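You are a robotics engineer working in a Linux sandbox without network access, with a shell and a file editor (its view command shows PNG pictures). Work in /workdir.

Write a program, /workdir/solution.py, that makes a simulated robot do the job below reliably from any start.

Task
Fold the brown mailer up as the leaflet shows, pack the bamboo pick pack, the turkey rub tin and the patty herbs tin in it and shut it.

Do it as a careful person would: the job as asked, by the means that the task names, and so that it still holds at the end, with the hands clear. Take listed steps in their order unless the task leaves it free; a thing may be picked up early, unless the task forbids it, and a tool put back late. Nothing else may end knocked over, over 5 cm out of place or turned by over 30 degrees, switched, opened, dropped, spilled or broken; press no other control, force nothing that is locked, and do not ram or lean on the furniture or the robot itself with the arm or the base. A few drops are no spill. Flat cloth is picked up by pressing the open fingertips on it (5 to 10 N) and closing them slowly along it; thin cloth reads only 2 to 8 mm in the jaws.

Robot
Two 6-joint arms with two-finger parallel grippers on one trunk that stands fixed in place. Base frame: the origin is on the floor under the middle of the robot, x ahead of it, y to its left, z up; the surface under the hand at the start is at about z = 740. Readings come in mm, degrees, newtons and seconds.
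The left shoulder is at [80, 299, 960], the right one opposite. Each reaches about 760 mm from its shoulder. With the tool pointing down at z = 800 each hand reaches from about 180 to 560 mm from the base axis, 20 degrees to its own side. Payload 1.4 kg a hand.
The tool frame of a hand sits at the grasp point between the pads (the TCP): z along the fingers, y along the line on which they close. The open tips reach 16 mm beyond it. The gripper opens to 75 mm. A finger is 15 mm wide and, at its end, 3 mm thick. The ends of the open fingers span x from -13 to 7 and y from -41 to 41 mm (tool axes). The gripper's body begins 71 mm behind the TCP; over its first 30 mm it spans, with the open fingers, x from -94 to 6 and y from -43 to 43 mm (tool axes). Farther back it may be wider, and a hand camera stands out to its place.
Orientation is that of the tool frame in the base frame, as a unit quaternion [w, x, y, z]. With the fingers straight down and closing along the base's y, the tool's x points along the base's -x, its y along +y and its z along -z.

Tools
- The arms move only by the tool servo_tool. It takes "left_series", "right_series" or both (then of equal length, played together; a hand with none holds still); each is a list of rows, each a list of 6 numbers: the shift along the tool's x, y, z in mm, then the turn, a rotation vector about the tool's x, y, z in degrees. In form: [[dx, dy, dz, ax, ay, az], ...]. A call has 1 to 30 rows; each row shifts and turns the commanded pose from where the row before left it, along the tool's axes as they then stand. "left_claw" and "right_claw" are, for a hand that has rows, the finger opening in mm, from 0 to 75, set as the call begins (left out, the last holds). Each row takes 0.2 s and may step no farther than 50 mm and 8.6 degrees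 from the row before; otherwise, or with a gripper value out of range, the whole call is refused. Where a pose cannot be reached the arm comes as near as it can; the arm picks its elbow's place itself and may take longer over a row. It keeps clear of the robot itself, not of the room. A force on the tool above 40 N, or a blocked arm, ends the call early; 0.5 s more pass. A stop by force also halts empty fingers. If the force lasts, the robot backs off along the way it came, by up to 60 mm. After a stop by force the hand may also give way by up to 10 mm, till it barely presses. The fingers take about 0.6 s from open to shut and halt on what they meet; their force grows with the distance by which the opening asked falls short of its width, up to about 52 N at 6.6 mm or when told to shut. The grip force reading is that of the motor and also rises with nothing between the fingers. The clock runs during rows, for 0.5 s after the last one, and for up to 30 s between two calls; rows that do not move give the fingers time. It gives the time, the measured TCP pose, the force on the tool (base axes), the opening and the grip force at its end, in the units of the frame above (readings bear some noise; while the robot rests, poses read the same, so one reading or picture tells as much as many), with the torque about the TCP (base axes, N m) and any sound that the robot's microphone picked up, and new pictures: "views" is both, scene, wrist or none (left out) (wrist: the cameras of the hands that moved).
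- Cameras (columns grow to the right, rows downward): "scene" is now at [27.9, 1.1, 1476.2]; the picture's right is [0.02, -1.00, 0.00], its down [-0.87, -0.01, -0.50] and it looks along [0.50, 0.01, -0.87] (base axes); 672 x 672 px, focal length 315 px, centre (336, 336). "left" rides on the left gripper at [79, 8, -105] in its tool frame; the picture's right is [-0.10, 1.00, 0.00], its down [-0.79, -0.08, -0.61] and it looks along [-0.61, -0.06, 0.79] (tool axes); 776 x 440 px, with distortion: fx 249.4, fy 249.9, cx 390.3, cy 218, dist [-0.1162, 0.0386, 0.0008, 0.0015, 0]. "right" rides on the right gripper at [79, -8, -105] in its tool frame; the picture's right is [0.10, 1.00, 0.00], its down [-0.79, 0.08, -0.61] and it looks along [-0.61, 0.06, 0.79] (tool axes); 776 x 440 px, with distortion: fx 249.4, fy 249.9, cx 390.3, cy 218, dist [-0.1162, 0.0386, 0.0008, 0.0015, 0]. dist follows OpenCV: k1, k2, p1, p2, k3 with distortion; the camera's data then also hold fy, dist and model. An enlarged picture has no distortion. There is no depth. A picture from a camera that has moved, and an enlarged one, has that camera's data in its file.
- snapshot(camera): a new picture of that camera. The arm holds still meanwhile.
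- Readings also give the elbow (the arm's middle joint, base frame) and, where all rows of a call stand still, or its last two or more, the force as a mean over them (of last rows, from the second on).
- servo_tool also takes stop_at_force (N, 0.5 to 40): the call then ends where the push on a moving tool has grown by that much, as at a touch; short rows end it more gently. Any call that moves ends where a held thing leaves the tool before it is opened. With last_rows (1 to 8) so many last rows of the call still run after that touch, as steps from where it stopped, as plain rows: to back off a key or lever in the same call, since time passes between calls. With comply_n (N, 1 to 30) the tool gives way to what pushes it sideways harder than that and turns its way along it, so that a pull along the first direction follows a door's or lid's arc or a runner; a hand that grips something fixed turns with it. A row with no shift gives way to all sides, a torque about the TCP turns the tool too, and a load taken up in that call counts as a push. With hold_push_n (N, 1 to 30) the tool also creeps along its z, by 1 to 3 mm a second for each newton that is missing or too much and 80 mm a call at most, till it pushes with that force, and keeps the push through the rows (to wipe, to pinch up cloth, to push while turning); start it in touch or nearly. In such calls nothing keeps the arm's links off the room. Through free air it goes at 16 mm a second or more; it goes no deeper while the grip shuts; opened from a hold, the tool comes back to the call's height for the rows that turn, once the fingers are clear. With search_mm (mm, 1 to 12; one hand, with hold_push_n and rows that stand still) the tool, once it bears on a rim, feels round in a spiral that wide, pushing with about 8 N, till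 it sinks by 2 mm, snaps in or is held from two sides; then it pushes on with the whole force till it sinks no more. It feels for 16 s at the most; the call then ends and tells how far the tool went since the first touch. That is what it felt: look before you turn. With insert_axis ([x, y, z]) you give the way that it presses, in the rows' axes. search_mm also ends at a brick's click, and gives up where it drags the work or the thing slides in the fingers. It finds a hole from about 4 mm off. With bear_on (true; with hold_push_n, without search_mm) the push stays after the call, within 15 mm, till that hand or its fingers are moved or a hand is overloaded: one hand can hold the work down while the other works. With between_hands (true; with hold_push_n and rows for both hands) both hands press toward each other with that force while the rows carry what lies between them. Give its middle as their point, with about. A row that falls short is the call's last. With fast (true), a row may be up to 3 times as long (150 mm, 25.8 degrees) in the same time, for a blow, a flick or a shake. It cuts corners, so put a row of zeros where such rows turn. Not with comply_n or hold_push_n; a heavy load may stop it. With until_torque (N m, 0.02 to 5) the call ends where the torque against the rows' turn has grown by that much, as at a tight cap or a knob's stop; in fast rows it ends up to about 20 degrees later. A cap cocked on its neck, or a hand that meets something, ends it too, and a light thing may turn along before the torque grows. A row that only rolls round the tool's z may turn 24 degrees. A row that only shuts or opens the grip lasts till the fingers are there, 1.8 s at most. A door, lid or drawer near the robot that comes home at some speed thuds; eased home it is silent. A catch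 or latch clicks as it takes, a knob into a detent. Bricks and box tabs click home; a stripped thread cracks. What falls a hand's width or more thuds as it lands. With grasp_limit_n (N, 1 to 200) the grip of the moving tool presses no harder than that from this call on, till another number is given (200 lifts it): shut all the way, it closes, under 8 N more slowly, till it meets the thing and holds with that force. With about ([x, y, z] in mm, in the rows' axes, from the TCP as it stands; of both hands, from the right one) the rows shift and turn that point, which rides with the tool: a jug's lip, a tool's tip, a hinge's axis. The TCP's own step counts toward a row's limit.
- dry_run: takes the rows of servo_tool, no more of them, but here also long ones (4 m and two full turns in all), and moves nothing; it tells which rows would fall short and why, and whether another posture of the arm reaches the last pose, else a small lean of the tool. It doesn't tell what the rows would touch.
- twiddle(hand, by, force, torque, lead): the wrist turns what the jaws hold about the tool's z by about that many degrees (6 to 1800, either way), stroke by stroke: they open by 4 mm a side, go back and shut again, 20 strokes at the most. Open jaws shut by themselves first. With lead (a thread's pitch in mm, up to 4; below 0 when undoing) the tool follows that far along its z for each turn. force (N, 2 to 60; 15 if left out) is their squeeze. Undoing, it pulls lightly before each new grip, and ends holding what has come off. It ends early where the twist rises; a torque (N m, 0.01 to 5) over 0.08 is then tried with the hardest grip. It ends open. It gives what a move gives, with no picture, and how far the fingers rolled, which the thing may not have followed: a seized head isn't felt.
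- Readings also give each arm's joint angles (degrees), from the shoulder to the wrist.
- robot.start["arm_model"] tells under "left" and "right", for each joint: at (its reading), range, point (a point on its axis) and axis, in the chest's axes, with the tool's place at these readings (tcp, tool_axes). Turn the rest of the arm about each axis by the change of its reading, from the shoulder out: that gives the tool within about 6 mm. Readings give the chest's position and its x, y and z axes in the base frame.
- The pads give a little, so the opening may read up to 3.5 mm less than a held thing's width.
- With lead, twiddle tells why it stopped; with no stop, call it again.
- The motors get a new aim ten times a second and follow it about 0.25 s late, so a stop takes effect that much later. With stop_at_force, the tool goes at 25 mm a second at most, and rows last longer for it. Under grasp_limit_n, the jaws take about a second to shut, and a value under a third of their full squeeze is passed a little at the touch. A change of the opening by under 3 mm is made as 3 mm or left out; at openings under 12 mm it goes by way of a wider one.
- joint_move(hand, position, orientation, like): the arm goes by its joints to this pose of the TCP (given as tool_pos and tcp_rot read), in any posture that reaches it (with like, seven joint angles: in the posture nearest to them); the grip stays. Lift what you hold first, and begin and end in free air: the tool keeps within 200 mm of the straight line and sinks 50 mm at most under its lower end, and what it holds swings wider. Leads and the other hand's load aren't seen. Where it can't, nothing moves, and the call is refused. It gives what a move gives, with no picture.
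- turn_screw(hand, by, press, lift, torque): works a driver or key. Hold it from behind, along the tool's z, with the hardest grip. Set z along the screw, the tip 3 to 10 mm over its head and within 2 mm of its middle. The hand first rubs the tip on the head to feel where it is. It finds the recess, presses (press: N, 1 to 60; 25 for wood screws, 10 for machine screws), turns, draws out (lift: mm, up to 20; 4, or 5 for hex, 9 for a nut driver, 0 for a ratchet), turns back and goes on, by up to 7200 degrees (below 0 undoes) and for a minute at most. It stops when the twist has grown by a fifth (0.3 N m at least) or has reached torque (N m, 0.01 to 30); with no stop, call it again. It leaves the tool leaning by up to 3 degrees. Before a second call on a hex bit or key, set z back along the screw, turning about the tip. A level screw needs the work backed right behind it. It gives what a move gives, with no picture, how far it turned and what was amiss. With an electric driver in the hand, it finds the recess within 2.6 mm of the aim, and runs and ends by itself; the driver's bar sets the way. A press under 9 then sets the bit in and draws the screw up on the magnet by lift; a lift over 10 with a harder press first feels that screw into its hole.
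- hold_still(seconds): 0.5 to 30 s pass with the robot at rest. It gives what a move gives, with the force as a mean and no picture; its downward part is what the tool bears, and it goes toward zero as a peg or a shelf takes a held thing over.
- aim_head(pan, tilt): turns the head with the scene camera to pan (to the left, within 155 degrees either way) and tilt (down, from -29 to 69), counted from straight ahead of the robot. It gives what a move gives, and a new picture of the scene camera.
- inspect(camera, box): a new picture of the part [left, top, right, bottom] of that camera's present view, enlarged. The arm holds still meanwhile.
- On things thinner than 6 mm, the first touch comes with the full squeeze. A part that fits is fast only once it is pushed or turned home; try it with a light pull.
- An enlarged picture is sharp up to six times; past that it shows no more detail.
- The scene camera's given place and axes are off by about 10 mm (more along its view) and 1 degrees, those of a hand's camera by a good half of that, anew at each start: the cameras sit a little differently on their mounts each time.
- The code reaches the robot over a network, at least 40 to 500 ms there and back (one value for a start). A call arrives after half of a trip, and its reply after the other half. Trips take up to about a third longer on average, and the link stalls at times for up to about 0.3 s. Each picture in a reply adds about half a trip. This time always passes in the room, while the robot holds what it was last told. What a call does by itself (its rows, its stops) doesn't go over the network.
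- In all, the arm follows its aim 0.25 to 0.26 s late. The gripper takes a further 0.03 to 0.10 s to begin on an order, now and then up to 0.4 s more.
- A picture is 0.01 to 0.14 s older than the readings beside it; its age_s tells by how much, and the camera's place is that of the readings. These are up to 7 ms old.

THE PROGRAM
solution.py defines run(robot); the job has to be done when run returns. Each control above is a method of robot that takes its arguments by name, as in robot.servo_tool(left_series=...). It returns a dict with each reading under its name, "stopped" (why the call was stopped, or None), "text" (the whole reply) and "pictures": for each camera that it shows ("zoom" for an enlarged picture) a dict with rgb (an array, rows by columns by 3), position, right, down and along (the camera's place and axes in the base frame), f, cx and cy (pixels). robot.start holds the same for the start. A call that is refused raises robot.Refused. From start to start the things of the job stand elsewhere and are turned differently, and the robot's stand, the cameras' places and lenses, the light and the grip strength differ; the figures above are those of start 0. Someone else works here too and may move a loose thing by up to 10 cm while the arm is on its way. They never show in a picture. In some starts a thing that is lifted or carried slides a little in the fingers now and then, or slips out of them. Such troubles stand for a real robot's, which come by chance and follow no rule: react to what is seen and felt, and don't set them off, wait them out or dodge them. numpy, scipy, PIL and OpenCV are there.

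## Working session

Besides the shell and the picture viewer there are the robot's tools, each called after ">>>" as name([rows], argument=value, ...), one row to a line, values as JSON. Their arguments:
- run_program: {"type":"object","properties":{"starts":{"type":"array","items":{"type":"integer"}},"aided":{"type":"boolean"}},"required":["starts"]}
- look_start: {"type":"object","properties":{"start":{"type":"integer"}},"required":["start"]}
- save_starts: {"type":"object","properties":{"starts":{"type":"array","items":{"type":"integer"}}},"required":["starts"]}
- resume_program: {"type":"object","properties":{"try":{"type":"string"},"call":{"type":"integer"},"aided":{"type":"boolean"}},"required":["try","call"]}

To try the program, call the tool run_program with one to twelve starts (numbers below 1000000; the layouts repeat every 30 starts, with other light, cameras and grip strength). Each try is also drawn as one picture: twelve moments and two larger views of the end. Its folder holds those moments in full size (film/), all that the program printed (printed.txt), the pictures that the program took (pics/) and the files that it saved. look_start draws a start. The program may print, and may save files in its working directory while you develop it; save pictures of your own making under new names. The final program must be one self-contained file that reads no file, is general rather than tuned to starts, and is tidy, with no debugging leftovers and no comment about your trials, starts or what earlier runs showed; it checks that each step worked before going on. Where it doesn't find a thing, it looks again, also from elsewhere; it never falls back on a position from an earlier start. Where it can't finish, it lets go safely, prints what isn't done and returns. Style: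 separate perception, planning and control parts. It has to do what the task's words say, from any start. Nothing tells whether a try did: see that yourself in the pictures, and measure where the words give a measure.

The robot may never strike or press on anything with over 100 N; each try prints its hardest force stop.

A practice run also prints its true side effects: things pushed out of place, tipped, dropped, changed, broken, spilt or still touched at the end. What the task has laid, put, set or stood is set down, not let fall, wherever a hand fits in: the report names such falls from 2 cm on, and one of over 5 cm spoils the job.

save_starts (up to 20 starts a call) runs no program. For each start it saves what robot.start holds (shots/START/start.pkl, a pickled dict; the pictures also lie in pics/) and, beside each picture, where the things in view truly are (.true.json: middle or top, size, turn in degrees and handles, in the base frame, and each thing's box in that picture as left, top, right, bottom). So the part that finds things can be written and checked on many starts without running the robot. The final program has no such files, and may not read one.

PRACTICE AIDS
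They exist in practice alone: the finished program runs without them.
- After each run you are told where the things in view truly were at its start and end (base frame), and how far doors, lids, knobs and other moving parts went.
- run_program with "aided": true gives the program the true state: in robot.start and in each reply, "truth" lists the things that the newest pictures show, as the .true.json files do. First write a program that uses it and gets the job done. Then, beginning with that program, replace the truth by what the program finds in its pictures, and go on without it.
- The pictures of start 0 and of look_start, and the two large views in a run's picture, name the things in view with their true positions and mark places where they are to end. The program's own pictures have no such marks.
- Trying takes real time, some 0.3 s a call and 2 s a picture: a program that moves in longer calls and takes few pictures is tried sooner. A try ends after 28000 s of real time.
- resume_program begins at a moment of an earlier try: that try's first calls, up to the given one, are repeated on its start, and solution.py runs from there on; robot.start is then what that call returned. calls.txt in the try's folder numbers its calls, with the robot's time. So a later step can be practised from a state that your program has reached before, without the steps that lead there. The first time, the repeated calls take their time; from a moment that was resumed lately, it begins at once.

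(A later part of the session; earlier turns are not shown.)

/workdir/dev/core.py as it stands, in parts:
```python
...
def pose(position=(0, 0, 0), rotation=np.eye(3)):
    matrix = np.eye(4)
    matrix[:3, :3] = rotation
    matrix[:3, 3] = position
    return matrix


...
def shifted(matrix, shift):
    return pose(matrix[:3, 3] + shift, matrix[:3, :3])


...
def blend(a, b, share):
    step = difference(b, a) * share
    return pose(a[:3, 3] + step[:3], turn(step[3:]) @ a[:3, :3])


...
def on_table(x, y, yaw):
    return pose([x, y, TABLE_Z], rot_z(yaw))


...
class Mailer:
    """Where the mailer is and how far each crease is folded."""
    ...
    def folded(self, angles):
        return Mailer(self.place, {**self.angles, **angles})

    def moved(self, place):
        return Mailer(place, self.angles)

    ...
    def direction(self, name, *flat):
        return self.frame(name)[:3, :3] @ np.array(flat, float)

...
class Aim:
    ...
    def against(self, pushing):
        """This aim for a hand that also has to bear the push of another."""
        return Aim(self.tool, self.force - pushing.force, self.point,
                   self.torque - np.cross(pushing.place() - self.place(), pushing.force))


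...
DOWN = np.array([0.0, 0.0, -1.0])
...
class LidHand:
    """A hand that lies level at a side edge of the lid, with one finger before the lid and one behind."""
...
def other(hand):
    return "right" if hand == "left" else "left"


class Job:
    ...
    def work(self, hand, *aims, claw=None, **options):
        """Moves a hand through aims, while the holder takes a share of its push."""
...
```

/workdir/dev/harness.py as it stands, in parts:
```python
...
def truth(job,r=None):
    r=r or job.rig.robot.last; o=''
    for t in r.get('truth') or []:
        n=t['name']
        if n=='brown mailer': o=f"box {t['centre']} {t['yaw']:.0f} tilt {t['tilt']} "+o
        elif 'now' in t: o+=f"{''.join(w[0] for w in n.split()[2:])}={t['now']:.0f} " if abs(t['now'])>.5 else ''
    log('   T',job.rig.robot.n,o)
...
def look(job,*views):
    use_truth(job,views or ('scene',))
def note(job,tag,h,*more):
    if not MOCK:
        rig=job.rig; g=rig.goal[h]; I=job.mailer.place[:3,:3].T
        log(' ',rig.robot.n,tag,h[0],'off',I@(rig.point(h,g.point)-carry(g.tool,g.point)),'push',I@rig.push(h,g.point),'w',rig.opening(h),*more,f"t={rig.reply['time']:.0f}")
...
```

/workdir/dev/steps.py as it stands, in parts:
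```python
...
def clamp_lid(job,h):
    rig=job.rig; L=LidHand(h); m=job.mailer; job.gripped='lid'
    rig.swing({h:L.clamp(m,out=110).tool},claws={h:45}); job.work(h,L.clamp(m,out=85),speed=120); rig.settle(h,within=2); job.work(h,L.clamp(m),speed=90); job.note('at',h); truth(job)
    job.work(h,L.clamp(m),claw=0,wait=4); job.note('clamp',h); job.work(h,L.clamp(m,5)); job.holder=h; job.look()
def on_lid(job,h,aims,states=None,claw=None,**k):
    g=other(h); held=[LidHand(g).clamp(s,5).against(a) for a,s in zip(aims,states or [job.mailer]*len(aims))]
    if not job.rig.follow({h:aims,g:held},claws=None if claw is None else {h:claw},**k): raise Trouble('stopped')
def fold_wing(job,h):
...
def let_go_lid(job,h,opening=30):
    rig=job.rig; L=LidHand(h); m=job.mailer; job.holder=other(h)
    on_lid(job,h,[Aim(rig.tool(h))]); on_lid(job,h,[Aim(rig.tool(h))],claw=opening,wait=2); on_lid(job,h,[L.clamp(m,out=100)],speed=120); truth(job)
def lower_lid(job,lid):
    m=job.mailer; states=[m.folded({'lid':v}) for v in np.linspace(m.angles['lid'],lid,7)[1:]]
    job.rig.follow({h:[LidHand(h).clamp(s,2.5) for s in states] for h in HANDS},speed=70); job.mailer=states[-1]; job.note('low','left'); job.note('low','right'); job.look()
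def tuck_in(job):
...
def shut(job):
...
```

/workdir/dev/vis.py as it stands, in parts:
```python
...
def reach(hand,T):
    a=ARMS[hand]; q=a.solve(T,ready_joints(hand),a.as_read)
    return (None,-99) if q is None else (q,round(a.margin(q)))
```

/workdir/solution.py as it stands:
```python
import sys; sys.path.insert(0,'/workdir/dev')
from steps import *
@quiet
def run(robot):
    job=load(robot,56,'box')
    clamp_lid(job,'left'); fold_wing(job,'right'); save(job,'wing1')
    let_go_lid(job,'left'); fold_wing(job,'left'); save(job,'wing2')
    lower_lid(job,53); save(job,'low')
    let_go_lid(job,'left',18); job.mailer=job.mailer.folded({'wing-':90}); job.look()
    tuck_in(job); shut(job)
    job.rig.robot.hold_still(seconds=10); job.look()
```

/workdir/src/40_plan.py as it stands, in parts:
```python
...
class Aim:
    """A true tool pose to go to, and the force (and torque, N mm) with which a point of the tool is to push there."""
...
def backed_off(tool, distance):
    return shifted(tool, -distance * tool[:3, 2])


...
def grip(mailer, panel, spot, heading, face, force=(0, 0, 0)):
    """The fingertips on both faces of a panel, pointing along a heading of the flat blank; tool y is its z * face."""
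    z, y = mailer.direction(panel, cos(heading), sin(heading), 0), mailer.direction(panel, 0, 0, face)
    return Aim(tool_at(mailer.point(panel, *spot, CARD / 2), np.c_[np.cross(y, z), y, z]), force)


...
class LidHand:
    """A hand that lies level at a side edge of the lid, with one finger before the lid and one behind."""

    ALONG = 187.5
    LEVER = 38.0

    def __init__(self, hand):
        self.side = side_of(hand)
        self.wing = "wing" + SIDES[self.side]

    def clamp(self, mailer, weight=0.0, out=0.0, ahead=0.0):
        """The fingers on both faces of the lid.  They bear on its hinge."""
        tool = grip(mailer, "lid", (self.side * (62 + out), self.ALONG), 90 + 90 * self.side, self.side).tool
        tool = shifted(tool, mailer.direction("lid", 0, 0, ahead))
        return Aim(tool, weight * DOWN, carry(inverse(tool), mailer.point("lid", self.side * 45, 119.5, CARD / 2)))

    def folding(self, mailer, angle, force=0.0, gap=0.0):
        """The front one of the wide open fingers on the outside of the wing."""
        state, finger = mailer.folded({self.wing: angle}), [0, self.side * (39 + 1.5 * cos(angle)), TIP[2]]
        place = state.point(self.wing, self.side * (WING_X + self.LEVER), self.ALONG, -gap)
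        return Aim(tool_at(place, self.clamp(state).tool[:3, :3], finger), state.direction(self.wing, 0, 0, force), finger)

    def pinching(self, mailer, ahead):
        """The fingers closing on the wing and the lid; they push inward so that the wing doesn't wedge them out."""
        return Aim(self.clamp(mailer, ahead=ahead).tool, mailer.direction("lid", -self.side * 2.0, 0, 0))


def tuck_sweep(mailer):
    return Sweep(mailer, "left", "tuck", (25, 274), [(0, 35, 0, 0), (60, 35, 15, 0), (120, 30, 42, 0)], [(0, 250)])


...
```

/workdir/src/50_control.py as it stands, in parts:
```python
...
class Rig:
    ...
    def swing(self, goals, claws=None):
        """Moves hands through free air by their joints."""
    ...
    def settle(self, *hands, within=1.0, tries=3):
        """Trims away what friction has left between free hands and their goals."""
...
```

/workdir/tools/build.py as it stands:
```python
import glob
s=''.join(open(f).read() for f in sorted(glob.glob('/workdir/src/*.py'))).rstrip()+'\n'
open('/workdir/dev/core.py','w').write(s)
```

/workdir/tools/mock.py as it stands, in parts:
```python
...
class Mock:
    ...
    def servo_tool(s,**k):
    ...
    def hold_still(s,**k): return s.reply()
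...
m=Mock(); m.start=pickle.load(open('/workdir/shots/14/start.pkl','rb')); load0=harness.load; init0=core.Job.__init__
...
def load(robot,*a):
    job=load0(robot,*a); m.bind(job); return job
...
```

```bash
cd /workdir; python3 - <<'E'
p='src/40_plan.py'; s=open(p).read()
s=s.replace("ALONG = 187.5\n","ALONG = 177.0\n    SLANT = 20.0\n")
s=s.replace('''        tool = grip(mailer, "lid", (self.side * (62 + out), self.ALONG), 90 + 90 * self.side, self.side).tool
        tool = shifted(tool, mailer.direction("lid", 0, 0, ahead))''','''        tool = grip(mailer, "lid", (self.side * 64, self.ALONG), 90 + (90 + self.SLANT) * self.side, self.side).tool
        tool = shifted(tool, mailer.direction("lid", self.side * out, 0, ahead))''')
open(p,'w').write(s)
p='dev/steps.py'; s=open(p).read()
s=s.replace('''    rig.swing({h:L.clamp(m,out=110).tool},claws={h:45}); job.work(h,L.clamp(m,out=85),speed=120); rig.settle(h,within=2); job.work(h,L.clamp(m),speed=90); job.note('at',h); truth(job)
    job.work(h,L.clamp(m),claw=0,wait=4); job.note('clamp',h); job.work(h,L.clamp(m,5)); job.holder=h; job.look()''','''    T=L.clamp(m).tool; T=pose(T[:3,3],L.clamp(m.folded({'lid':-6})).tool[:3,:3])
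    rig.swing({h:backed_off(T,100)},claws={h:55}); rig.settle(h,within=2); job.work(h,T,speed=90); job.note('at',h); truth(job)
    job.work(h,L.clamp(m),claw=0,wait=4); job.note('clamp',h); job.mailer=m.folded({'lid':12}); job.work(h,L.clamp(m,5),L.clamp(job.mailer,5),speed=60); job.holder=h; job.look()''')
s=s.replace("on_lid(job,h,[L.clamp(m,out=100)],speed=120)","on_lid(job,h,[Aim(backed_off(L.clamp(m).tool,95 if m.angles[L.wing]<45 else 60))],speed=120)")
s=s.replace("states=[m.folded({'lid':v}) for v in np.linspace(m.angles['lid'],lid,7)[1:]]\n    job.rig","states=[m.moved(blend(m.place,on_table(450,0,-90),t)).folded({'lid':m.angles['lid']+t*(lid-m.angles['lid'])}) for t in np.linspace(0,1,6)[1:]]\n    job.rig")
open(p,'w').write(s)
E
python3 tools/build.py; DRAW=247,270,278 python3 tools/mock.py
```

```text
241 run:6>clamp_lid:81 l:wing-=6rail
242 run:6>clamp_lid:82 l:wing-=-2f-
243 run:6>clamp_lid:82 l:wing-=-2f-
245 run:6>fold_wing:88>on_lid:85 l:wing-=-2f- r:wing+=0f+
246 run:6>fold_wing:89>on_lid:85 r:wing+=-2f+ l:wing-=-2f-
247 run:6>fold_wing:90>on_lid:85 r:wing+=6rail l:wing-=-2f-
248 run:6>fold_wing:91>on_lid:85 r:wing+=-2f- l:wing-=-2f-
249 run:6>fold_wing:92 r:wing+=-2f- l:wing-=-2f-
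250 run:7>let_go_lid:95>on_lid:85 l:wing-=-2f- r:wing+=-2f-
251 run:7>let_go_lid:95>on_lid:85 l:wing-=6rail r:wing+=-2f-
252 run:7>let_go_lid:95>on_lid:85 r:wing+=-2f-
254 run:7>fold_wing:88>on_lid:85 r:wing+=-2f- l:wing-=1f-
255 run:7>fold_wing:89>on_lid:85 l:wing-=-1f- r:wing+=-2f-
256 run:7>fold_wing:90>on_lid:85 l:wing-=6rail r:wing+=-2f-
257 run:7>fold_wing:91>on_lid:85 l:wing-=-2f- r:wing+=-2f-
258 run:7>fold_wing:92 l:wing-=-2f- r:wing+=-2f-
259 run:8>lower_lid:98 l:wing-=-2f- r:wing+=-2f-
260 run:9>let_go_lid:95>on_lid:85 l:wing-=-2f- r:wing+=-2f-
261 run:9>let_go_lid:95>on_lid:85 r:wing+=-2f-
262 run:9>let_go_lid:95>on_lid:85 r:wing+=-2f-
264 run:10>tuck_in:101>on_lid:85 r:wing+=-2f-
265 run:10>tuck_in:102>on_lid:85 r:wing+=-2f- r:tuck=4f+
266 run:10>shut:106>on_lid:85 r:tuck=4f+ r:wing+=-2f- l:front=3f- JOINT=-0[[47.0, 25.0, 133.0, -30.0, 105.0, -37.0], [16.0, 46.0, 141.0, -88.0, 33.0, -77.0]]
MOCK FAIL ['solution.py:10', 'core.py:1003'] Trouble("the right hand can't reach [450. -79. 831.]")
```

```bash
cd /workdir; cat > /tmp/t.py <<'E'
import sys; sys.path.insert(0,'/workdir/dev')
from vis import *
np.set_printoptions(precision=0,suppress=True,linewidth=200)
for X in (450,480,510):
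 for Y in (0,50):
  for yaw in (-98,-90,-82):
    M=lambda lid:Mailer(on_table(X,Y,yaw),{'back':89,'lid':lid})
    L,R=LidHand('left'),LidHand('right')
    print(X,Y,yaw,'L53',[reach('left',backed_off(L.clamp(M(53)).tool,o))[1] for o in (0,60)],'R',[reach('right',backed_off(R.clamp(M(l)).tool,o))[1] for l in (53,67) for o in (0,60)],reach('right',R.clamp(M(67)).tool)[0])
E
python3 /tmp/t.py | sed 's/array//g'
```

```text
450 0 -98 L53 [21, 14] R [15, 18, -5, -10] [ 19.  48. 146. -93.  46. -75.]
450 0 -90 L53 [27, 22] R [27, 22, 4, 7] [ 15.  47. 141. -84.  34. -79.]
450 0 -82 L53 [15, 18] R [21, 14, 18, 13] [ 12.  47. 134. -70.  24. -86.]
450 50 -98 L53 [15, -16] R [16, 14, -2, -10] [ 28.  49. 142. -90.  55. -73.]
450 50 -90 L53 [22, 14] R [24, 27, 5, 2] [ 23.  48. 137. -83.  42. -76.]
450 50 -82 L53 [19, 22] R [28, 20, 14, 18] [ 20.  49. 131. -74.  31. -81.]
480 0 -98 L53 [20, 14] R [21, 24, 1, -2] [ 17.  48. 140. -87.  44. -76.]
480 0 -90 L53 [29, 21] R [29, 21, 11, 14] [ 14.  48. 134. -77.  33. -80.]
480 0 -82 L53 [21, 24] R [20, 14, 21, 13] [ 11.  48. 126. -64.  23. -87.]
480 50 -98 L53 [15, -14] R [21, 20, 4, -3] [ 26.  49. 135. -84.  53. -73.]
480 50 -90 L53 [22, 15] R [30, 29, 11, 9] [ 21.  50. 130. -77.  41. -77.]
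480 50 -82 L53 [25, 23] R [26, 19, 21, 20] [ 18.  50. 123. -67.  30. -82.]
510 0 -98 L53 [20, 14] R [27, 29, 8, 5] [ 16.  49. 133. -80.  43. -76.]
510 0 -90 L53 [28, 21] R [28, 21, 17, 20] [ 12.  50. 126. -71.  32. -80.]
510 0 -82 L53 [26, 29] R [20, 14, 20, 12] [ 10.  51. 119. -57.  22. -88.]
510 50 -98 L53 [14, -12] R [26, 25, 9, 4] [ 24.  51. 129. -79.  50. -74.]
510 50 -90 L53 [22, 15] R [35, 28, 16, 15] [ 20.  51. 123. -72.  39. -77.]
510 50 -82 L53 [30, 23] R [25, 19, 26, 19] [ 17.  53. 116. -61.  28. -82.]
```

```bash
cd /workdir; sed -i 's/on_table(450,0,-90),t/on_table(470,0,-85),t/' dev/steps.py; DRAW=246,265,266 python3 tools/mock.py | sed 's/[lr]:wing[+-]=-2f[+-]//g'
```

```text
241 run:6>clamp_lid:81 l:wing-=6rail
242 run:6>clamp_lid:82 
243 run:6>clamp_lid:82 
245 run:6>fold_wing:88>on_lid:85  r:wing+=0f+
246 run:6>fold_wing:89>on_lid:85  
247 run:6>fold_wing:90>on_lid:85 r:wing+=6rail 
248 run:6>fold_wing:91>on_lid:85  
249 run:6>fold_wing:92  
250 run:7>let_go_lid:95>on_lid:85  
251 run:7>let_go_lid:95>on_lid:85 l:wing-=6rail 
252 run:7>let_go_lid:95>on_lid:85 
254 run:7>fold_wing:88>on_lid:85  l:wing-=1f-
255 run:7>fold_wing:89>on_lid:85 l:wing-=-1f- 
256 run:7>fold_wing:90>on_lid:85 l:wing-=6rail 
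257 run:7>fold_wing:91>on_lid:85  
258 run:7>fold_wing:92  
259 run:8>lower_lid:98  
260 run:9>let_go_lid:95>on_lid:85  
261 run:9>let_go_lid:95>on_lid:85 
262 run:9>let_go_lid:95>on_lid:85 
264 run:10>tuck_in:101>on_lid:85 
265 run:10>tuck_in:102>on_lid:85  r:tuck=4f+
266 run:10>shut:106>on_lid:85 r:tuck=4f+  l:front=3f-
267 run:10>shut:108>on_lid:85 r:tuck=5f+ 
268 run:10>shut:109>on_lid:85 r:tuck=6f+ 
269 run:10>shut:111 r:tuck=6f+ 
270 run:10>shut:111 r:tuck=5f+ r:wing+=6f+
mock ok 67 s
```

View /tmp/a.png

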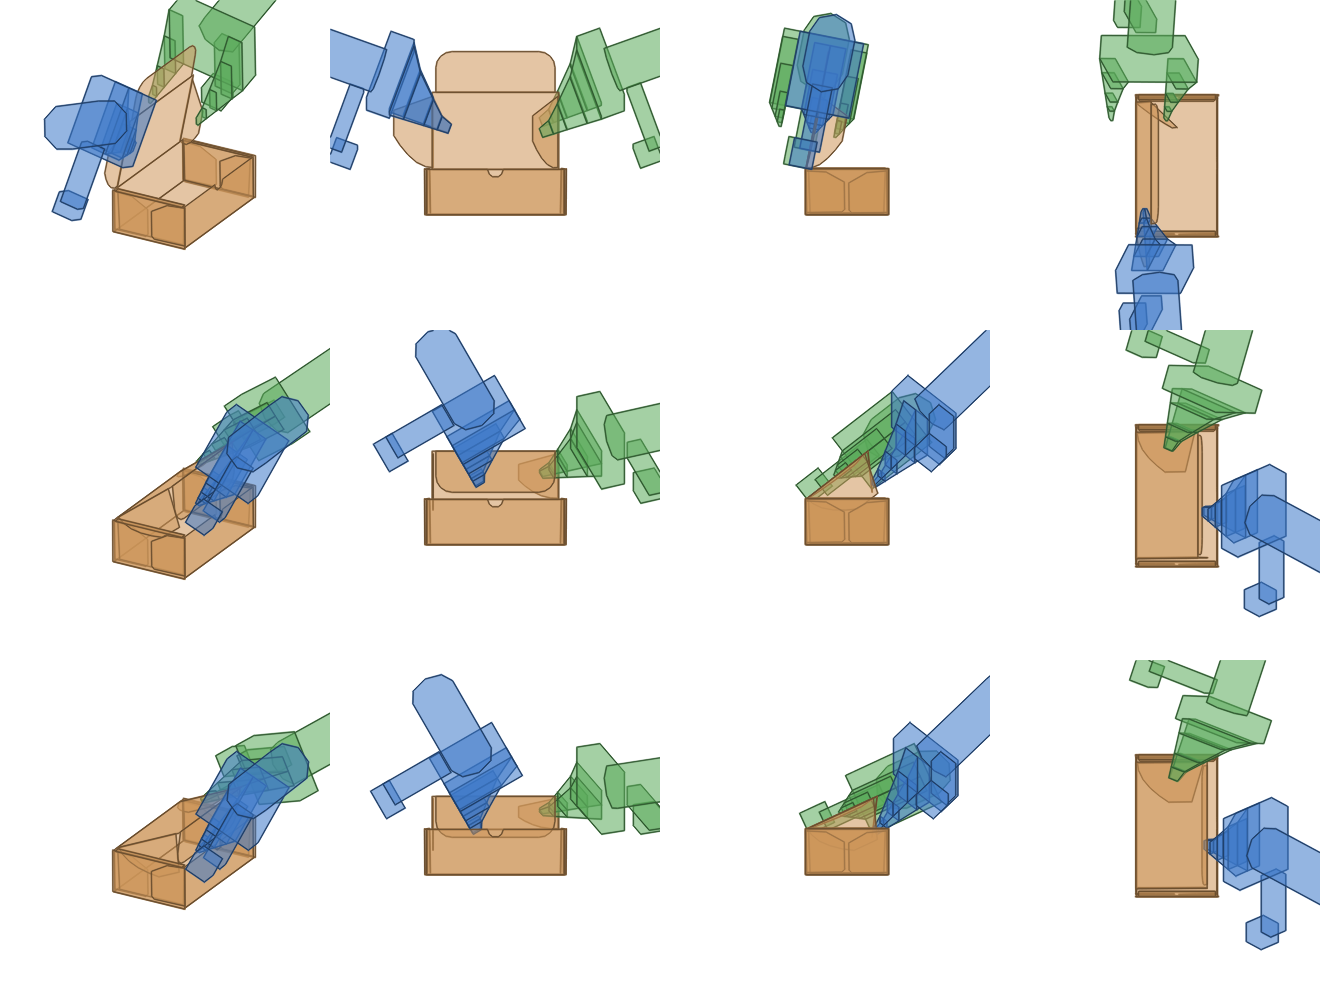

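```bash
cd /workdir; sed -i 's/"tuck", (25, 274)/"tuck", (25, 265)/' src/40_plan.py; python3 tools/build.py; python3 tools/mock.py | sed 's/[lr]:wing[+-]=-2f[+-]//g' | tail -7
```

```text
265 run:10>tuck_in:102>on_lid:85  r:tuck=4f+
266 run:10>shut:106>on_lid:85 r:tuck=4f+ 
267 run:10>shut:108>on_lid:85 r:tuck=5f+ 
268 run:10>shut:109>on_lid:85 r:tuck=6f+ 
269 run:10>shut:111 r:tuck=6f+ 
270 run:10>shut:111 r:tuck=5f+ r:wing+=6f+
mock ok 67 s
```

>>> resume_program(try="056_start14", call=239, aided=true)

```text
start 14: the program ran to its end; ended at 466 s after 35 calls; force stops 0; side effects: kit lid is still touched; kit right dust is still touched; picture: runs/057_start14/film.png
truly, at the start (base frame, mm): brown mailer middle [439.0, 76.0, 741.0], turned -91.0 degrees; bamboo pick pack middle [556.0, -266.0, 749.0], turned -41.0 degrees; brown mailer inside top [443.0, 76.0, 743.0], turned -91.0 degrees; turkey rub tin middle [604.0, 272.0, 750.0], turned 77.0 degrees; patty herbs tin middle [692.0, 356.0, 750.0], turned 65.0 degrees; brown mailer right front ear middle [350.0, -42.0, 741.0], turned to -0.0 degrees (shut 90.0, open 0.0); brown mailer left inner wall middle [444.0, 275.0, 741.0], turned to 0.0 degrees (shut 90.0, open 0.0); brown mailer left front ear middle [356.0, 198.0, 741.0], turned to -0.0 degrees (shut 90.0, open 0.0); brown mailer left wall top middle [443.0, 241.0, 741.0], turned to 0.0 degrees (shut 90.0, open 0.0); brown mailer right inner wall middle [434.0, -123.0, 741.0], turned to 0.0 degrees (shut 90.0, open 0.0); brown mailer right wall top middle [435.0, -89.0, 741.0], turned to 0.0 degrees (shut 90.0, open 0.0); brown mailer left outer wall middle [443.0, 206.0, 741.0], turned to -0.0 degrees (shut 90.0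, open 0.0); brown mailer right outer wall middle [436.0, -54.0, 741.0], turned to -0.0 degrees (shut 90.0, open 0.0); brown mailer front wall middle [352.0, 78.0, 741.0], turned to -0.0 degrees (shut 90.0, open 0.0); brown mailer left back ear middle [529.0, 194.0, 741.0], turned to 0.0 degrees (shut 90.0, open 0.0); brown mailer right back ear middle [523.0, -46.0, 741.0], turned to 0.0 degrees (shut 90.0, open 0.0)
truly, at the end (base frame, mm): brown mailer middle [483.0, 0.0, 742.0], turned -93.0 degrees; bamboo pick pack middle [624.0, -244.0, 749.0], turned -102.0 degrees; brown mailer inside top [487.0, 0.0, 743.0], turned -93.0 degrees; turkey rub tin middle [538.0, 261.0, 750.0], turned 79.0 degrees; patty herbs tin middle [692.0, 356.0, 750.0], turned 65.0 degrees; brown mailer right lid wing middle [483.0, -64.0, 824.0], turned to 172.0 degrees (shut 90.0, open 0.0); brown mailer right wall top middle [479.0, -95.0, 805.0], turned to 80.2 degrees (shut 90.0, open 0.0); brown mailer tuck flap middle [434.0, 2.0, 820.0], turned to 104.9 degrees (shut 90.0, open 0.0); brown mailer right inner wall middle [479.0, -92.0, 775.0], turned to 99.0 degrees (shut 90.0, open 0.0); brown mailer right outer wall middle [479.0, -99.0, 773.0], turned to 89.6 degrees (shut 90.0, open 0.0); brown mailer front wall middle [427.0, 2.0, 773.0], turned to 89.7 degrees (shut 90.0, open 0.0); brown mailer right front ear middle [447.0, -94.0, 772.0], turned to 89.5 degrees (shut 90.0, open 0.0); brown mailer right back ear middle [510.0, -97.0, 771.0], turned to 89.5 degrees (shut 90.0, open 0.0); brown mailer lid middle [488.0, -1.0, 826.0], turned to 65.4 degrees (shut 90.0, open 0.0); brown mailer left lid wing middle [482.0, 82.0, 806.0], turned to 101.5 degrees (shut 90.0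, open 0.0); brown mailer back wall middle [539.0, -3.0, 773.0], turned to 91.2 degrees (shut 90.0, open 0.0)
truly, parts that move: brown mailer right front ear turns from 90 (shut) to 0 (open) degrees: -0 at the start, -0 to 90 on the way, 89.5 at the end; brown mailer left inner wall turns from 90 (shut) to 0 (open) degrees: 0 at the start, 0 to 110 on the way, 99.2 at the end; brown mailer left front ear turns from 90 (shut) to 0 (open) degrees: -0 at the start, -0 to 90 on the way, 89.5 at the end; brown mailer left wall top turns from 90 (shut) to 0 (open) degrees: 0 at the start, 0 to 98 on the way, 80.1 at the end; brown mailer right inner wall turns from 90 (shut) to 0 (open) degrees: 0 at the start, 0 to 107 on the way, 99 at the end; brown mailer right wall top turns from 90 (shut) to 0 (open) degrees: 0 at the start, 0 to 97.9 on the way, 80.2 at the end; brown mailer left outer wall turns from 90 (shut) to 0 (open) degrees: -0 at the start, -0 to 90.4 on the way, 89.6 at the end; brown mailer right outer wall turns from 90 (shut) to 0 (open) degrees: -0 at the start, -0 to 90.4 on the way, 89.6 at the end
```

```bash
cd /workdir; cat runs/057_start14/log.txt | cut -c1-200
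```

```text
  242 at l off [-0.5  1.5  0.5] push [ 1.3  1.2 -0.3] w 55.4 t=419
   T 242 box [435.0, -1.0, 741.0] -91 tilt 0 llw=2 l=-13 lwt=80 lbe=90 tf=-1 liw=99 low=90 bw=89 lfe=90 fw=91 
  243 clamp l off [-0.1  1.4  1.3] push [ 0.3  0.  -0.3] w 1.9 t=421
   T 245 [424.3  -8.5] -91.6  wing-=2 rim-=80 lid=9 back_ear-=90 inner-=99 outer-=90 tuck=-1 front_ear-=90 back=91 front=91
  248 130 r off [-0.1  5.1  6.1] push [-2.9  1.2 -0.7] w 74.8 t=430
  248 130 l off [ 0.9 -3.9 -1.3] push [ 3.8 -0.6 -6.3] w 1.9 t=430
   T 248 box [438.0, -5.0, 741.0] -91 tilt 0 llw=2 rlw=141 lwt=80 l=8 rwt=80 lbe=90 liw=99 low=90 tf=-1 rbe=90 riw=99 
  249 45 r off [-2.5 -5.5  1.7] push [-2.3  1.1 -0.4] w 44.8 t=432
   T 249 box [439.0, -5.0, 741.0] -90 tilt 0 rlw=138 llw=2 rwt=80 l=8 lwt=80 rbe=90 lbe=90 riw=99 liw=99 row=90 low=90 
  250 pinch r off [-1.9 -4.8  1.9] push [-2.4  1.2 -0.7] w 5.7 t=434
   T 250 box [436.0, -5.0, 741.0] -91 tilt 0 rlw=172 llw=2 l=8 lwt=80 rwt=80 lbe=90 rbe=90 liw=99 riw=99 low=90 row=90 
   T 252 [421.7 -10.5] -91.9  wing+=172 wing-=2 lid=8 rim-=80 rim+=80 back_ear-=90 back_ear+=90 inner-=99 inner+=99 outer-=90 outer+=90
CHECKPOINT wing1 call 252
   T 255 box [435.0, -5.0, 742.0] -92 tilt 0 rlw=172 llw=2 l=8 rwt=80 rbe=90 riw=99 row=90 tf=-1 bw=91 rfe=90 lwt=80 
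  258 130 l off [1.6 4.  4.1] push [ 1.8  1.1 -0. ] w 74.5 t=444
  258 130 r off [-4.2 -8.8 -0.8] push [-2.3 -1.2 -5.4] w 5.7 t=444
   T 258 box [434.0, -5.0, 742.0] -93 tilt 0 rlw=172 llw=139 l=7 rwt=80 lwt=80 rbe=90 riw=99 lbe=90 row=90 tf=-1 liw=99 
  259 45 l off [ 3.6 -6.3 -0. ] push [ 1.2  0.8 -0.1] w 45.6 t=446
   T 259 box [437.0, -4.0, 742.0] -94 tilt 0 llw=133 rlw=172 lwt=80 l=7 rwt=80 lbe=90 rbe=90 liw=99 low=90 riw=99 row=90 
  260 pinch l off [ 3.  -4.2  1.2] push [ 1.6  0.8 -0.3] w 5.7 t=448
   T 260 box [432.0, -5.0, 741.0] -92 tilt 0 rlw=172 llw=172 l=7 lwt=80 rwt=80 lbe=90 rbe=90 liw=99 riw=99 low=90 row=90 
   T 262 [418.7 -10.9] -92.5  wing+=172 wing-=172 lid=7 rim-=80 rim+=80 back_ear-=90 back_ear+=90 inner-=99 inner+=99 outer-=90 outer+=90
CHECKPOINT wing2 call 262
  263 low l off [ 3.1 -8.5 -4.1] push [ 1.   2.1 -3.2] w 5.4 t=452
  263 low r off [-1.6 -8.5 -3.6] push [-1.7  2.4 -2.9] w 5.7 t=452
   T 264 [464.1  -2. ] -85.1  wing+=172 wing-=172 rim-=80 rim+=80 inner-=99 inner+=99 outer-=90 outer+=90 lid=52 back_ear-=90 back_ear+=90
CHECKPOINT low call 264
   T 267 box [477.0, 4.0, 742.0] -85 tilt 0 rlw=172 rwt=80 llw=102 lwt=80 riw=99 row=90 l=52 rbe=90 rfe=90 low=90 liw=99 
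   T 268 [462.8  -2.2] -85.7  wing+=172 rim+=80 wing-=102 rim-=80 inner+=99 outer+=90 lid=52 back_ear+=90 front_ear+=90 outer-=90 inner-=99
  271 tuck l off [-1.7  3.8  8. ] push [ 1.3  9.  -3.2] w 0.0 -4.995054847505339 t=463
  271 tuck r off [-4.4 -8.7 -5.6] push [-0.4 -7.7 -2.7] w 5.7 t=463
   T 271 box [480.0, 2.0, 741.0] -90 tilt 0 rlw=172 tf=115 rwt=80 riw=99 l=53 row=90 rbe=90 rfe=90 fw=91 llw=102 lwt=80 
CHECKPOINT tucked call 271
  272 down l off [ 2.5  6.3 11.7] push [ 1.1  8.4 -1.7] w 0.0 t=465
  272 down r off [ -3.3 -10.   -9.1] push [-1.2 -6.9 -4. ] w 5.7 t=465
   T 272 box [483.0, 0.0, 742.0] -92 tilt 0 rlw=172 tf=115 rwt=80 riw=99 row=90 fw=91 rfe=90 rbe=90 l=65 llw=102 lfe=90 
   T 274 [469.4  -6.2] -93.2  wing+=172 rim+=80 tuck=105 inner+=99 outer+=90 front=90 front_ear+=90 back_ear+=90 lid=65 wing-=102 back=91
EXC ['solution.py:10', 'steps.py:109', 'steps.py:85', 'core.py:1003'] Trouble("the right hand can't reach [463. -84. 829.]")
```

```bash
cd /workdir
python3 - <<'E'
p='dev/steps.py'; s=open(p).read()
s=s.replace('''    g=other(h); held=[LidHand(g).clamp(s,5).against(a) for a,s in zip(aims,states or [job.mailer]*len(aims))]
''','''    g=other(h); G=job.rig.goal[g]
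    held=[(LidHand(g).clamp(states[i],5) if states else Aim(G.tool,5*DOWN,G.point)).against(a) for i,a in enumerate(aims)]
''')
open(p,'w').write(s)
E
cat > solution.py <<'E'
import sys; sys.path.insert(0,'/workdir/dev')
from steps import *
@quiet
def run(robot):
    job=load(robot,57,'tucked')
    shut(job)
    job.rig.robot.hold_still(seconds=10); job.look(); job.rig.robot.hold_still(seconds=30); job.look()
E
python3 tools/build.py; python3 tools/mock.py | sed 's/[lr]:wing[+-]=-2f[+-]//g'
```

```text
272 run:6>shut:107>on_lid:86 r:tuck=3f+ r:wing+=-0f+ JOINT=5[[48.0, 26.0, 129.0, -26.0, 109.0, -33.0], [13.0, 48.0, 135.0, -83.0, 27.0, -82.0]]
273 run:6>shut:109>on_lid:86 r:tuck=5f+ r:wing+=-0f+ JOINT=5[[48.0, 20.0, 129.0, -17.0, 101.0, -31.0], [13.0, 48.0, 135.0, -83.0, 27.0, -82.0]]
274 run:6>shut:110>on_lid:86 r:tuck=6f+ r:wing+=-0f+ JOINT=5[[37.0, 39.0, 79.0, 39.0, 82.0, -25.0], [13.0, 48.0, 135.0, -83.0, 27.0, -82.0]]
275 run:6>shut:112 r:tuck=6f+ r:wing+=-0f+ JOINT=5[[13.0, 48.0, 135.0, -83.0, 27.0, -82.0]]
276 run:6>shut:112 r:tuck=5f+ r:rim+=6f+ r:wing+=5f+ JOINT=5[[13.0, 48.0, 135.0, -83.0, 27.0, -82.0]]
mock ok 22 s
```

>>> resume_program(try="057_start14", call=271, aided=true)

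```text
start 14: the program ran to its end; ended at 527 s after 17 calls; force stops 0; side effects: none; picture: runs/058_start14/film.png
truly, at the start (base frame, mm): brown mailer middle [439.0, 76.0, 741.0], turned -91.0 degrees; bamboo pick pack middle [556.0, -266.0, 749.0], turned -41.0 degrees; brown mailer inside top [443.0, 76.0, 743.0], turned -91.0 degrees; turkey rub tin middle [604.0, 272.0, 750.0], turned 77.0 degrees; patty herbs tin middle [692.0, 356.0, 750.0], turned 65.0 degrees; brown mailer right front ear middle [350.0, -42.0, 741.0], turned to -0.0 degrees (shut 90.0, open 0.0); brown mailer left inner wall middle [444.0, 275.0, 741.0], turned to 0.0 degrees (shut 90.0, open 0.0); brown mailer left front ear middle [356.0, 198.0, 741.0], turned to -0.0 degrees (shut 90.0, open 0.0); brown mailer left wall top middle [443.0, 241.0, 741.0], turned to 0.0 degrees (shut 90.0, open 0.0); brown mailer right inner wall middle [434.0, -123.0, 741.0], turned to 0.0 degrees (shut 90.0, open 0.0); brown mailer right wall top middle [435.0, -89.0, 741.0], turned to 0.0 degrees (shut 90.0, open 0.0); brown mailer left outer wall middle [443.0, 206.0, 741.0], turned to -0.0 degrees (shut 90.0, open 0.0); brown mailer right outer wall middle [436.0, -54.0, 741.0], turned to -0.0 degrees (shut 90.0, open 0.0); brown mailer front wall middle [352.0, 78.0, 741.0], turned to -0.0 degrees (shut 90.0, open 0.0); brown mailer left back ear middle [529.0, 194.0, 741.0], turned to 0.0 degrees (shut 90.0, open 0.0); brown mailer right back ear middle [523.0, -46.0, 741.0], turned to 0.0 degrees (shut 90.0, open 0.0)
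truly, at the end (base frame, mm): brown mailer middle [477.0, 1.0, 741.0], turned -91.0 degrees; bamboo pick pack middle [624.0, -244.0, 749.0], turned -102.0 degrees; turkey rub tin middle [538.0, 261.0, 750.0], turned 79.0 degrees; patty herbs tin middle [692.0, 356.0, 750.0], turned 65.0 degrees; brown mailer left wall top middle [479.0, 96.0, 805.0], turned to 80.1 degrees (shut 90.0, open 0.0); brown mailer right wall top middle [474.0, -94.0, 805.0], turned to 80.2 degrees (shut 90.0, open 0.0); brown mailer left outer wall middle [479.0, 99.0, 773.0], turned to 89.6 degrees (shut 90.0, open 0.0); brown mailer left inner wall middle [479.0, 92.0, 775.0], turned to 99.2 degrees (shut 90.0, open 0.0); brown mailer right outer wall middle [474.0, -98.0, 773.0], turned to 89.6 degrees (shut 90.0, open 0.0); brown mailer left lid wing middle [480.0, 83.0, 779.0], turned to 101.5 degrees (shut 90.0, open 0.0); brown mailer right inner wall middle [474.0, -90.0, 775.0], turned to 99.0 degrees (shut 90.0, open 0.0); brown mailer right back ear middle [505.0, -95.0, 771.0], turned to 89.5 degrees (shut 90.0, open 0.0); brown mailer right lid wing middle [475.0, -81.0, 780.0], turned to 103.3 degrees (shut 90.0, open 0.0); brown mailer lid middle [477.0, 1.0, 802.0], turned to 91.3 degrees (shut 90.0, open 0.0); brown mailer tuck flap middle [423.0, 2.0, 772.0], turned to 88.3 degrees (shut 90.0, open 0.0); brown mailer front wall middle [420.0, 2.0, 773.0], turned to 89.3 degrees (shut 90.0, open 0.0)
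truly, parts that move: brown mailer right front ear turns from 90 (shut) to 0 (open) degrees: -0 at the start, -0 to -0 on the way, -0 at the end; brown mailer left inner wall turns from 90 (shut) to 0 (open) degrees: 0 at the start, 0 to 99.2 on the way, 99.2 at the end; brown mailer left front ear turns from 90 (shut) to 0 (open) degrees: -0 at the start, -0 to -0 on the way, -0 at the end; brown mailer left wall top turns from 90 (shut) to 0 (open) degrees: 0 at the start, 0 to 80.1 on the way, 80.1 at the end; brown mailer right inner wall turns from 90 (shut) to 0 (open) degrees: 0 at the start, 0 to 99.1 on the way, 99 at the end; brown mailer right wall top turns from 90 (shut) to 0 (open) degrees: 0 at the start, 0 to 80.2 on the way, 80.2 at the end; brown mailer left outer wall turns from 90 (shut) to 0 (open) degrees: -0 at the start, -0 to 89.7 on the way, 89.6 at the end; brown mailer right outer wall turns from 90 (shut) to 0 (open) degrees: -0 at the start, -0 to 89.6 on the way, 89.6 at the end
```

```bash
cd /workdir; cat runs/058_start14/log.txt | cut -c1-200
```

```text
  272 down l off [ 1.7  6.5 11.2] push [ 1.2  8.5 -1.4] w 0.0 t=465
  272 down r off [ -3.6 -10.   -9. ] push [-1.4 -6.6 -4.4] w 5.7 t=465
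   T 272 box [483.0, 0.0, 742.0] -93 tilt 0 rlw=172 tf=115 rwt=80 riw=99 fw=91 row=90 rbe=90 l=65 llw=102 lwt=80 liw=99 
   T 274 [469.5  -6.1] -93.6  wing+=172 rim+=80 tuck=105 inner+=99 outer+=90 front=90 back_ear+=90 lid=66 wing-=102 back=91 rim-=80
  275 top l off [ 1.  -3.8  1.6] push [ 0.4  0.3 -2.9] w 0.0 t=469
   T 275 box [484.0, -1.0, 741.0] -93 tilt 0 rlw=172 rwt=80 tf=104 l=66 riw=99 row=90 rbe=90 fw=90 llw=102 lwt=80 bw=91 
   T 277 box [483.0, -2.0, 741.0] -93 tilt 0 rlw=159 rwt=80 tf=104 l=66 riw=99 row=90 rbe=90 fw=89 llw=102 lwt=80 bw=91 
   T 280 [468.3  -8.7] -94.0  tuck=104 lid=67 front=89 wing-=102 rim-=80 wing+=103 inner-=99 back=91 rim+=80 outer-=90 back_ear-=90
  281 home l off [-4.6 -8.8 -2.7] push [  0.6   1.2 -12.5] w 0.0 t=480
   T 281 box [476.0, 2.0, 741.0] -91 tilt 0 l=91 tf=88 fw=89 llw=102 lwt=80 liw=99 low=90 bw=91 rlw=103 rwt=80 lbe=90 
   T 284 [462.8  -5. ] -92.0  rim-=80 rim+=80 outer-=90 inner-=99 outer+=90 back_ear-=90 inner+=99 wing-=102 back_ear+=90 wing+=103 lid=91
   T 286 [462.8  -5. ] -92.0  rim-=80 rim+=80 outer-=90 inner-=99 outer+=90 back_ear-=90 wing-=102 inner+=99 back_ear+=90 wing+=103 lid=91
   T 288 [462.8  -5. ] -92.0  rim-=80 rim+=80 outer-=90 inner-=99 outer+=90 back_ear-=90 wing-=102 inner+=99 back_ear+=90 wing+=103 lid=91
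```

```bash
cd /workdir
cat > solution.py <<'E'
import sys; sys.path.insert(0,'/workdir/dev')
from steps import *
@quiet
def run(robot):
    job=load(robot,57,'low'); rig=job.rig; rb=rig.robot
    h='left'; on_lid(job,h,[Aim(rig.tool(h))]); on_lid(job,h,[Aim(rig.tool(h))],claw=9,wait=3); truth(job)
    r=rb.servo_tool(left_series=[[0,0,-100,0,0,0]],fast=True); truth(job,r)
    rb.hold_still(seconds=2); job.look()
E
python3 tools/build.py; python3 tools/mock.py | tail -1
```

```text
MOCK FAIL ['solution.py:7'] AssertionError([0, 0, -100, 0, 0, 0])
```

>>> resume_program(try="057_start14", call=264, aided=true)

```text
start 14: the program ran to its end; ended at 458 s after 5 calls; force stops 0; side effects: kit lid is still touched; kit right dust is still touched; picture: runs/059_start14/film.png
truly, at the start (base frame, mm): brown mailer middle [439.0, 76.0, 741.0], turned -91.0 degrees; bamboo pick pack middle [556.0, -266.0, 749.0], turned -41.0 degrees; brown mailer inside top [443.0, 76.0, 743.0], turned -91.0 degrees; turkey rub tin middle [604.0, 272.0, 750.0], turned 77.0 degrees; patty herbs tin middle [692.0, 356.0, 750.0], turned 65.0 degrees; brown mailer right front ear middle [350.0, -42.0, 741.0], turned to -0.0 degrees (shut 90.0, open 0.0); brown mailer left inner wall middle [444.0, 275.0, 741.0], turned to 0.0 degrees (shut 90.0, open 0.0); brown mailer left front ear middle [356.0, 198.0, 741.0], turned to -0.0 degrees (shut 90.0, open 0.0); brown mailer left wall top middle [443.0, 241.0, 741.0], turned to 0.0 degrees (shut 90.0, open 0.0); brown mailer right inner wall middle [434.0, -123.0, 741.0], turned to 0.0 degrees (shut 90.0, open 0.0); brown mailer right wall top middle [435.0, -89.0, 741.0], turned to 0.0 degrees (shut 90.0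, open 0.0); brown mailer left outer wall middle [443.0, 206.0, 741.0], turned to -0.0 degrees (shut 90.0, open 0.0); brown mailer right outer wall middle [436.0, -54.0, 741.0], turned to -0.0 degrees (shut 90.0, open 0.0); brown mailer front wall middle [352.0, 78.0, 741.0], turned to -0.0 degrees (shut 90.0, open 0.0); brown mailer left back ear middle [529.0, 194.0, 741.0], turned to 0.0 degrees (shut 90.0, open 0.0); brown mailer right back ear middle [523.0, -46.0, 741.0], turned to 0.0 degrees (shut 90.0, open 0.0)
truly, at the end (base frame, mm): brown mailer middle [477.0, 7.0, 742.0], turned -85.0 degrees; bamboo pick pack middle [624.0, -244.0, 749.0], turned -102.0 degrees; brown mailer inside top [481.0, 7.0, 744.0], turned -85.0 degrees; turkey rub tin middle [538.0, 261.0, 750.0], turned 79.0 degrees; patty herbs tin middle [692.0, 356.0, 750.0], turned 65.0 degrees; brown mailer right lid wing middle [492.0, -57.0, 835.0], turned to 172.0 degrees (shut 90.0, open 0.0); brown mailer right wall top middle [486.0, -89.0, 805.0], turned to 80.2 degrees (shut 90.0, open 0.0); brown mailer right inner wall middle [486.0, -85.0, 775.0], turned to 99.0 degrees (shut 90.0, open 0.0); brown mailer right outer wall middle [486.0, -92.0, 773.0], turned to 89.6 degrees (shut 90.0, open 0.0); brown mailer lid middle [488.0, 7.0, 838.0], turned to 52.2 degrees (shut 90.0, open 0.0); brown mailer right back ear middle [517.0, -85.0, 771.0], turned to 89.5 degrees (shut 90.0, open 0.0); brown mailer left wall top middle [468.0, 101.0, 807.0], turned to 80.1 degrees (shut 90.0, open 0.0); brown mailer left lid wing middle [467.0, 88.0, 821.0], turned to 101.5 degrees (shut 90.0, open 0.0); brown mailer tuck flap middle [422.0, 0.0, 888.0], turned to -1.0 degrees (shut 90.0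, open 0.0); brown mailer left outer wall middle [468.0, 104.0, 775.0], turned to 89.6 degrees (shut 90.0, open 0.0); brown mailer back wall middle [533.0, 12.0, 774.0], turned to 91.2 degrees (shut 90.0, open 0.0)
truly, parts that move: brown mailer right front ear turns from 90 (shut) to 0 (open) degrees: -0 at the start, -0 to -0 on the way, -0 at the end; brown mailer left inner wall turns from 90 (shut) to 0 (open) degrees: 0 at the start, 0 to 99.2 on the way, 99.2 at the end; brown mailer left front ear turns from 90 (shut) to 0 (open) degrees: -0 at the start, -0 to -0 on the way, -0 at the end; brown mailer left wall top turns from 90 (shut) to 0 (open) degrees: 0 at the start, 0 to 80.1 on the way, 80.1 at the end; brown mailer right inner wall turns from 90 (shut) to 0 (open) degrees: 0 at the start, 0 to 99.1 on the way, 99 at the end; brown mailer right wall top turns from 90 (shut) to 0 (open) degrees: 0 at the start, 0 to 80.2 on the way, 80.2 at the end; brown mailer left outer wall turns from 90 (shut) to 0 (open) degrees: -0 at the start, -0 to 89.7 on the way, 89.6 at the end; brown mailer right outer wall turns from 90 (shut) to 0 (open) degrees: -0 at the start, -0 to 89.6 on the way, 89.6 at the end
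```

```bash
cd /workdir; cat runs/059_start14/log.txt | cut -c1-200
```

```text
   T 266 box [479.0, 5.0, 742.0] -85 tilt 0 rlw=172 llw=167 lwt=80 rwt=80 liw=99 riw=99 low=90 row=90 l=52 lbe=90 rbe=90 
   T 267 box [477.0, 7.0, 742.0] -85 tilt 1 rlw=172 rwt=80 riw=99 row=90 l=52 rbe=90 lwt=80 llw=105 tf=-1 low=90 bw=91 
   T 269 [463.2   0.7] -85.2 tilt 1 wing+=172 rim+=80 inner+=99 outer+=90 lid=52 back_ear+=90 rim-=80 wing-=102 tuck=-1 outer-=90 back=91
```

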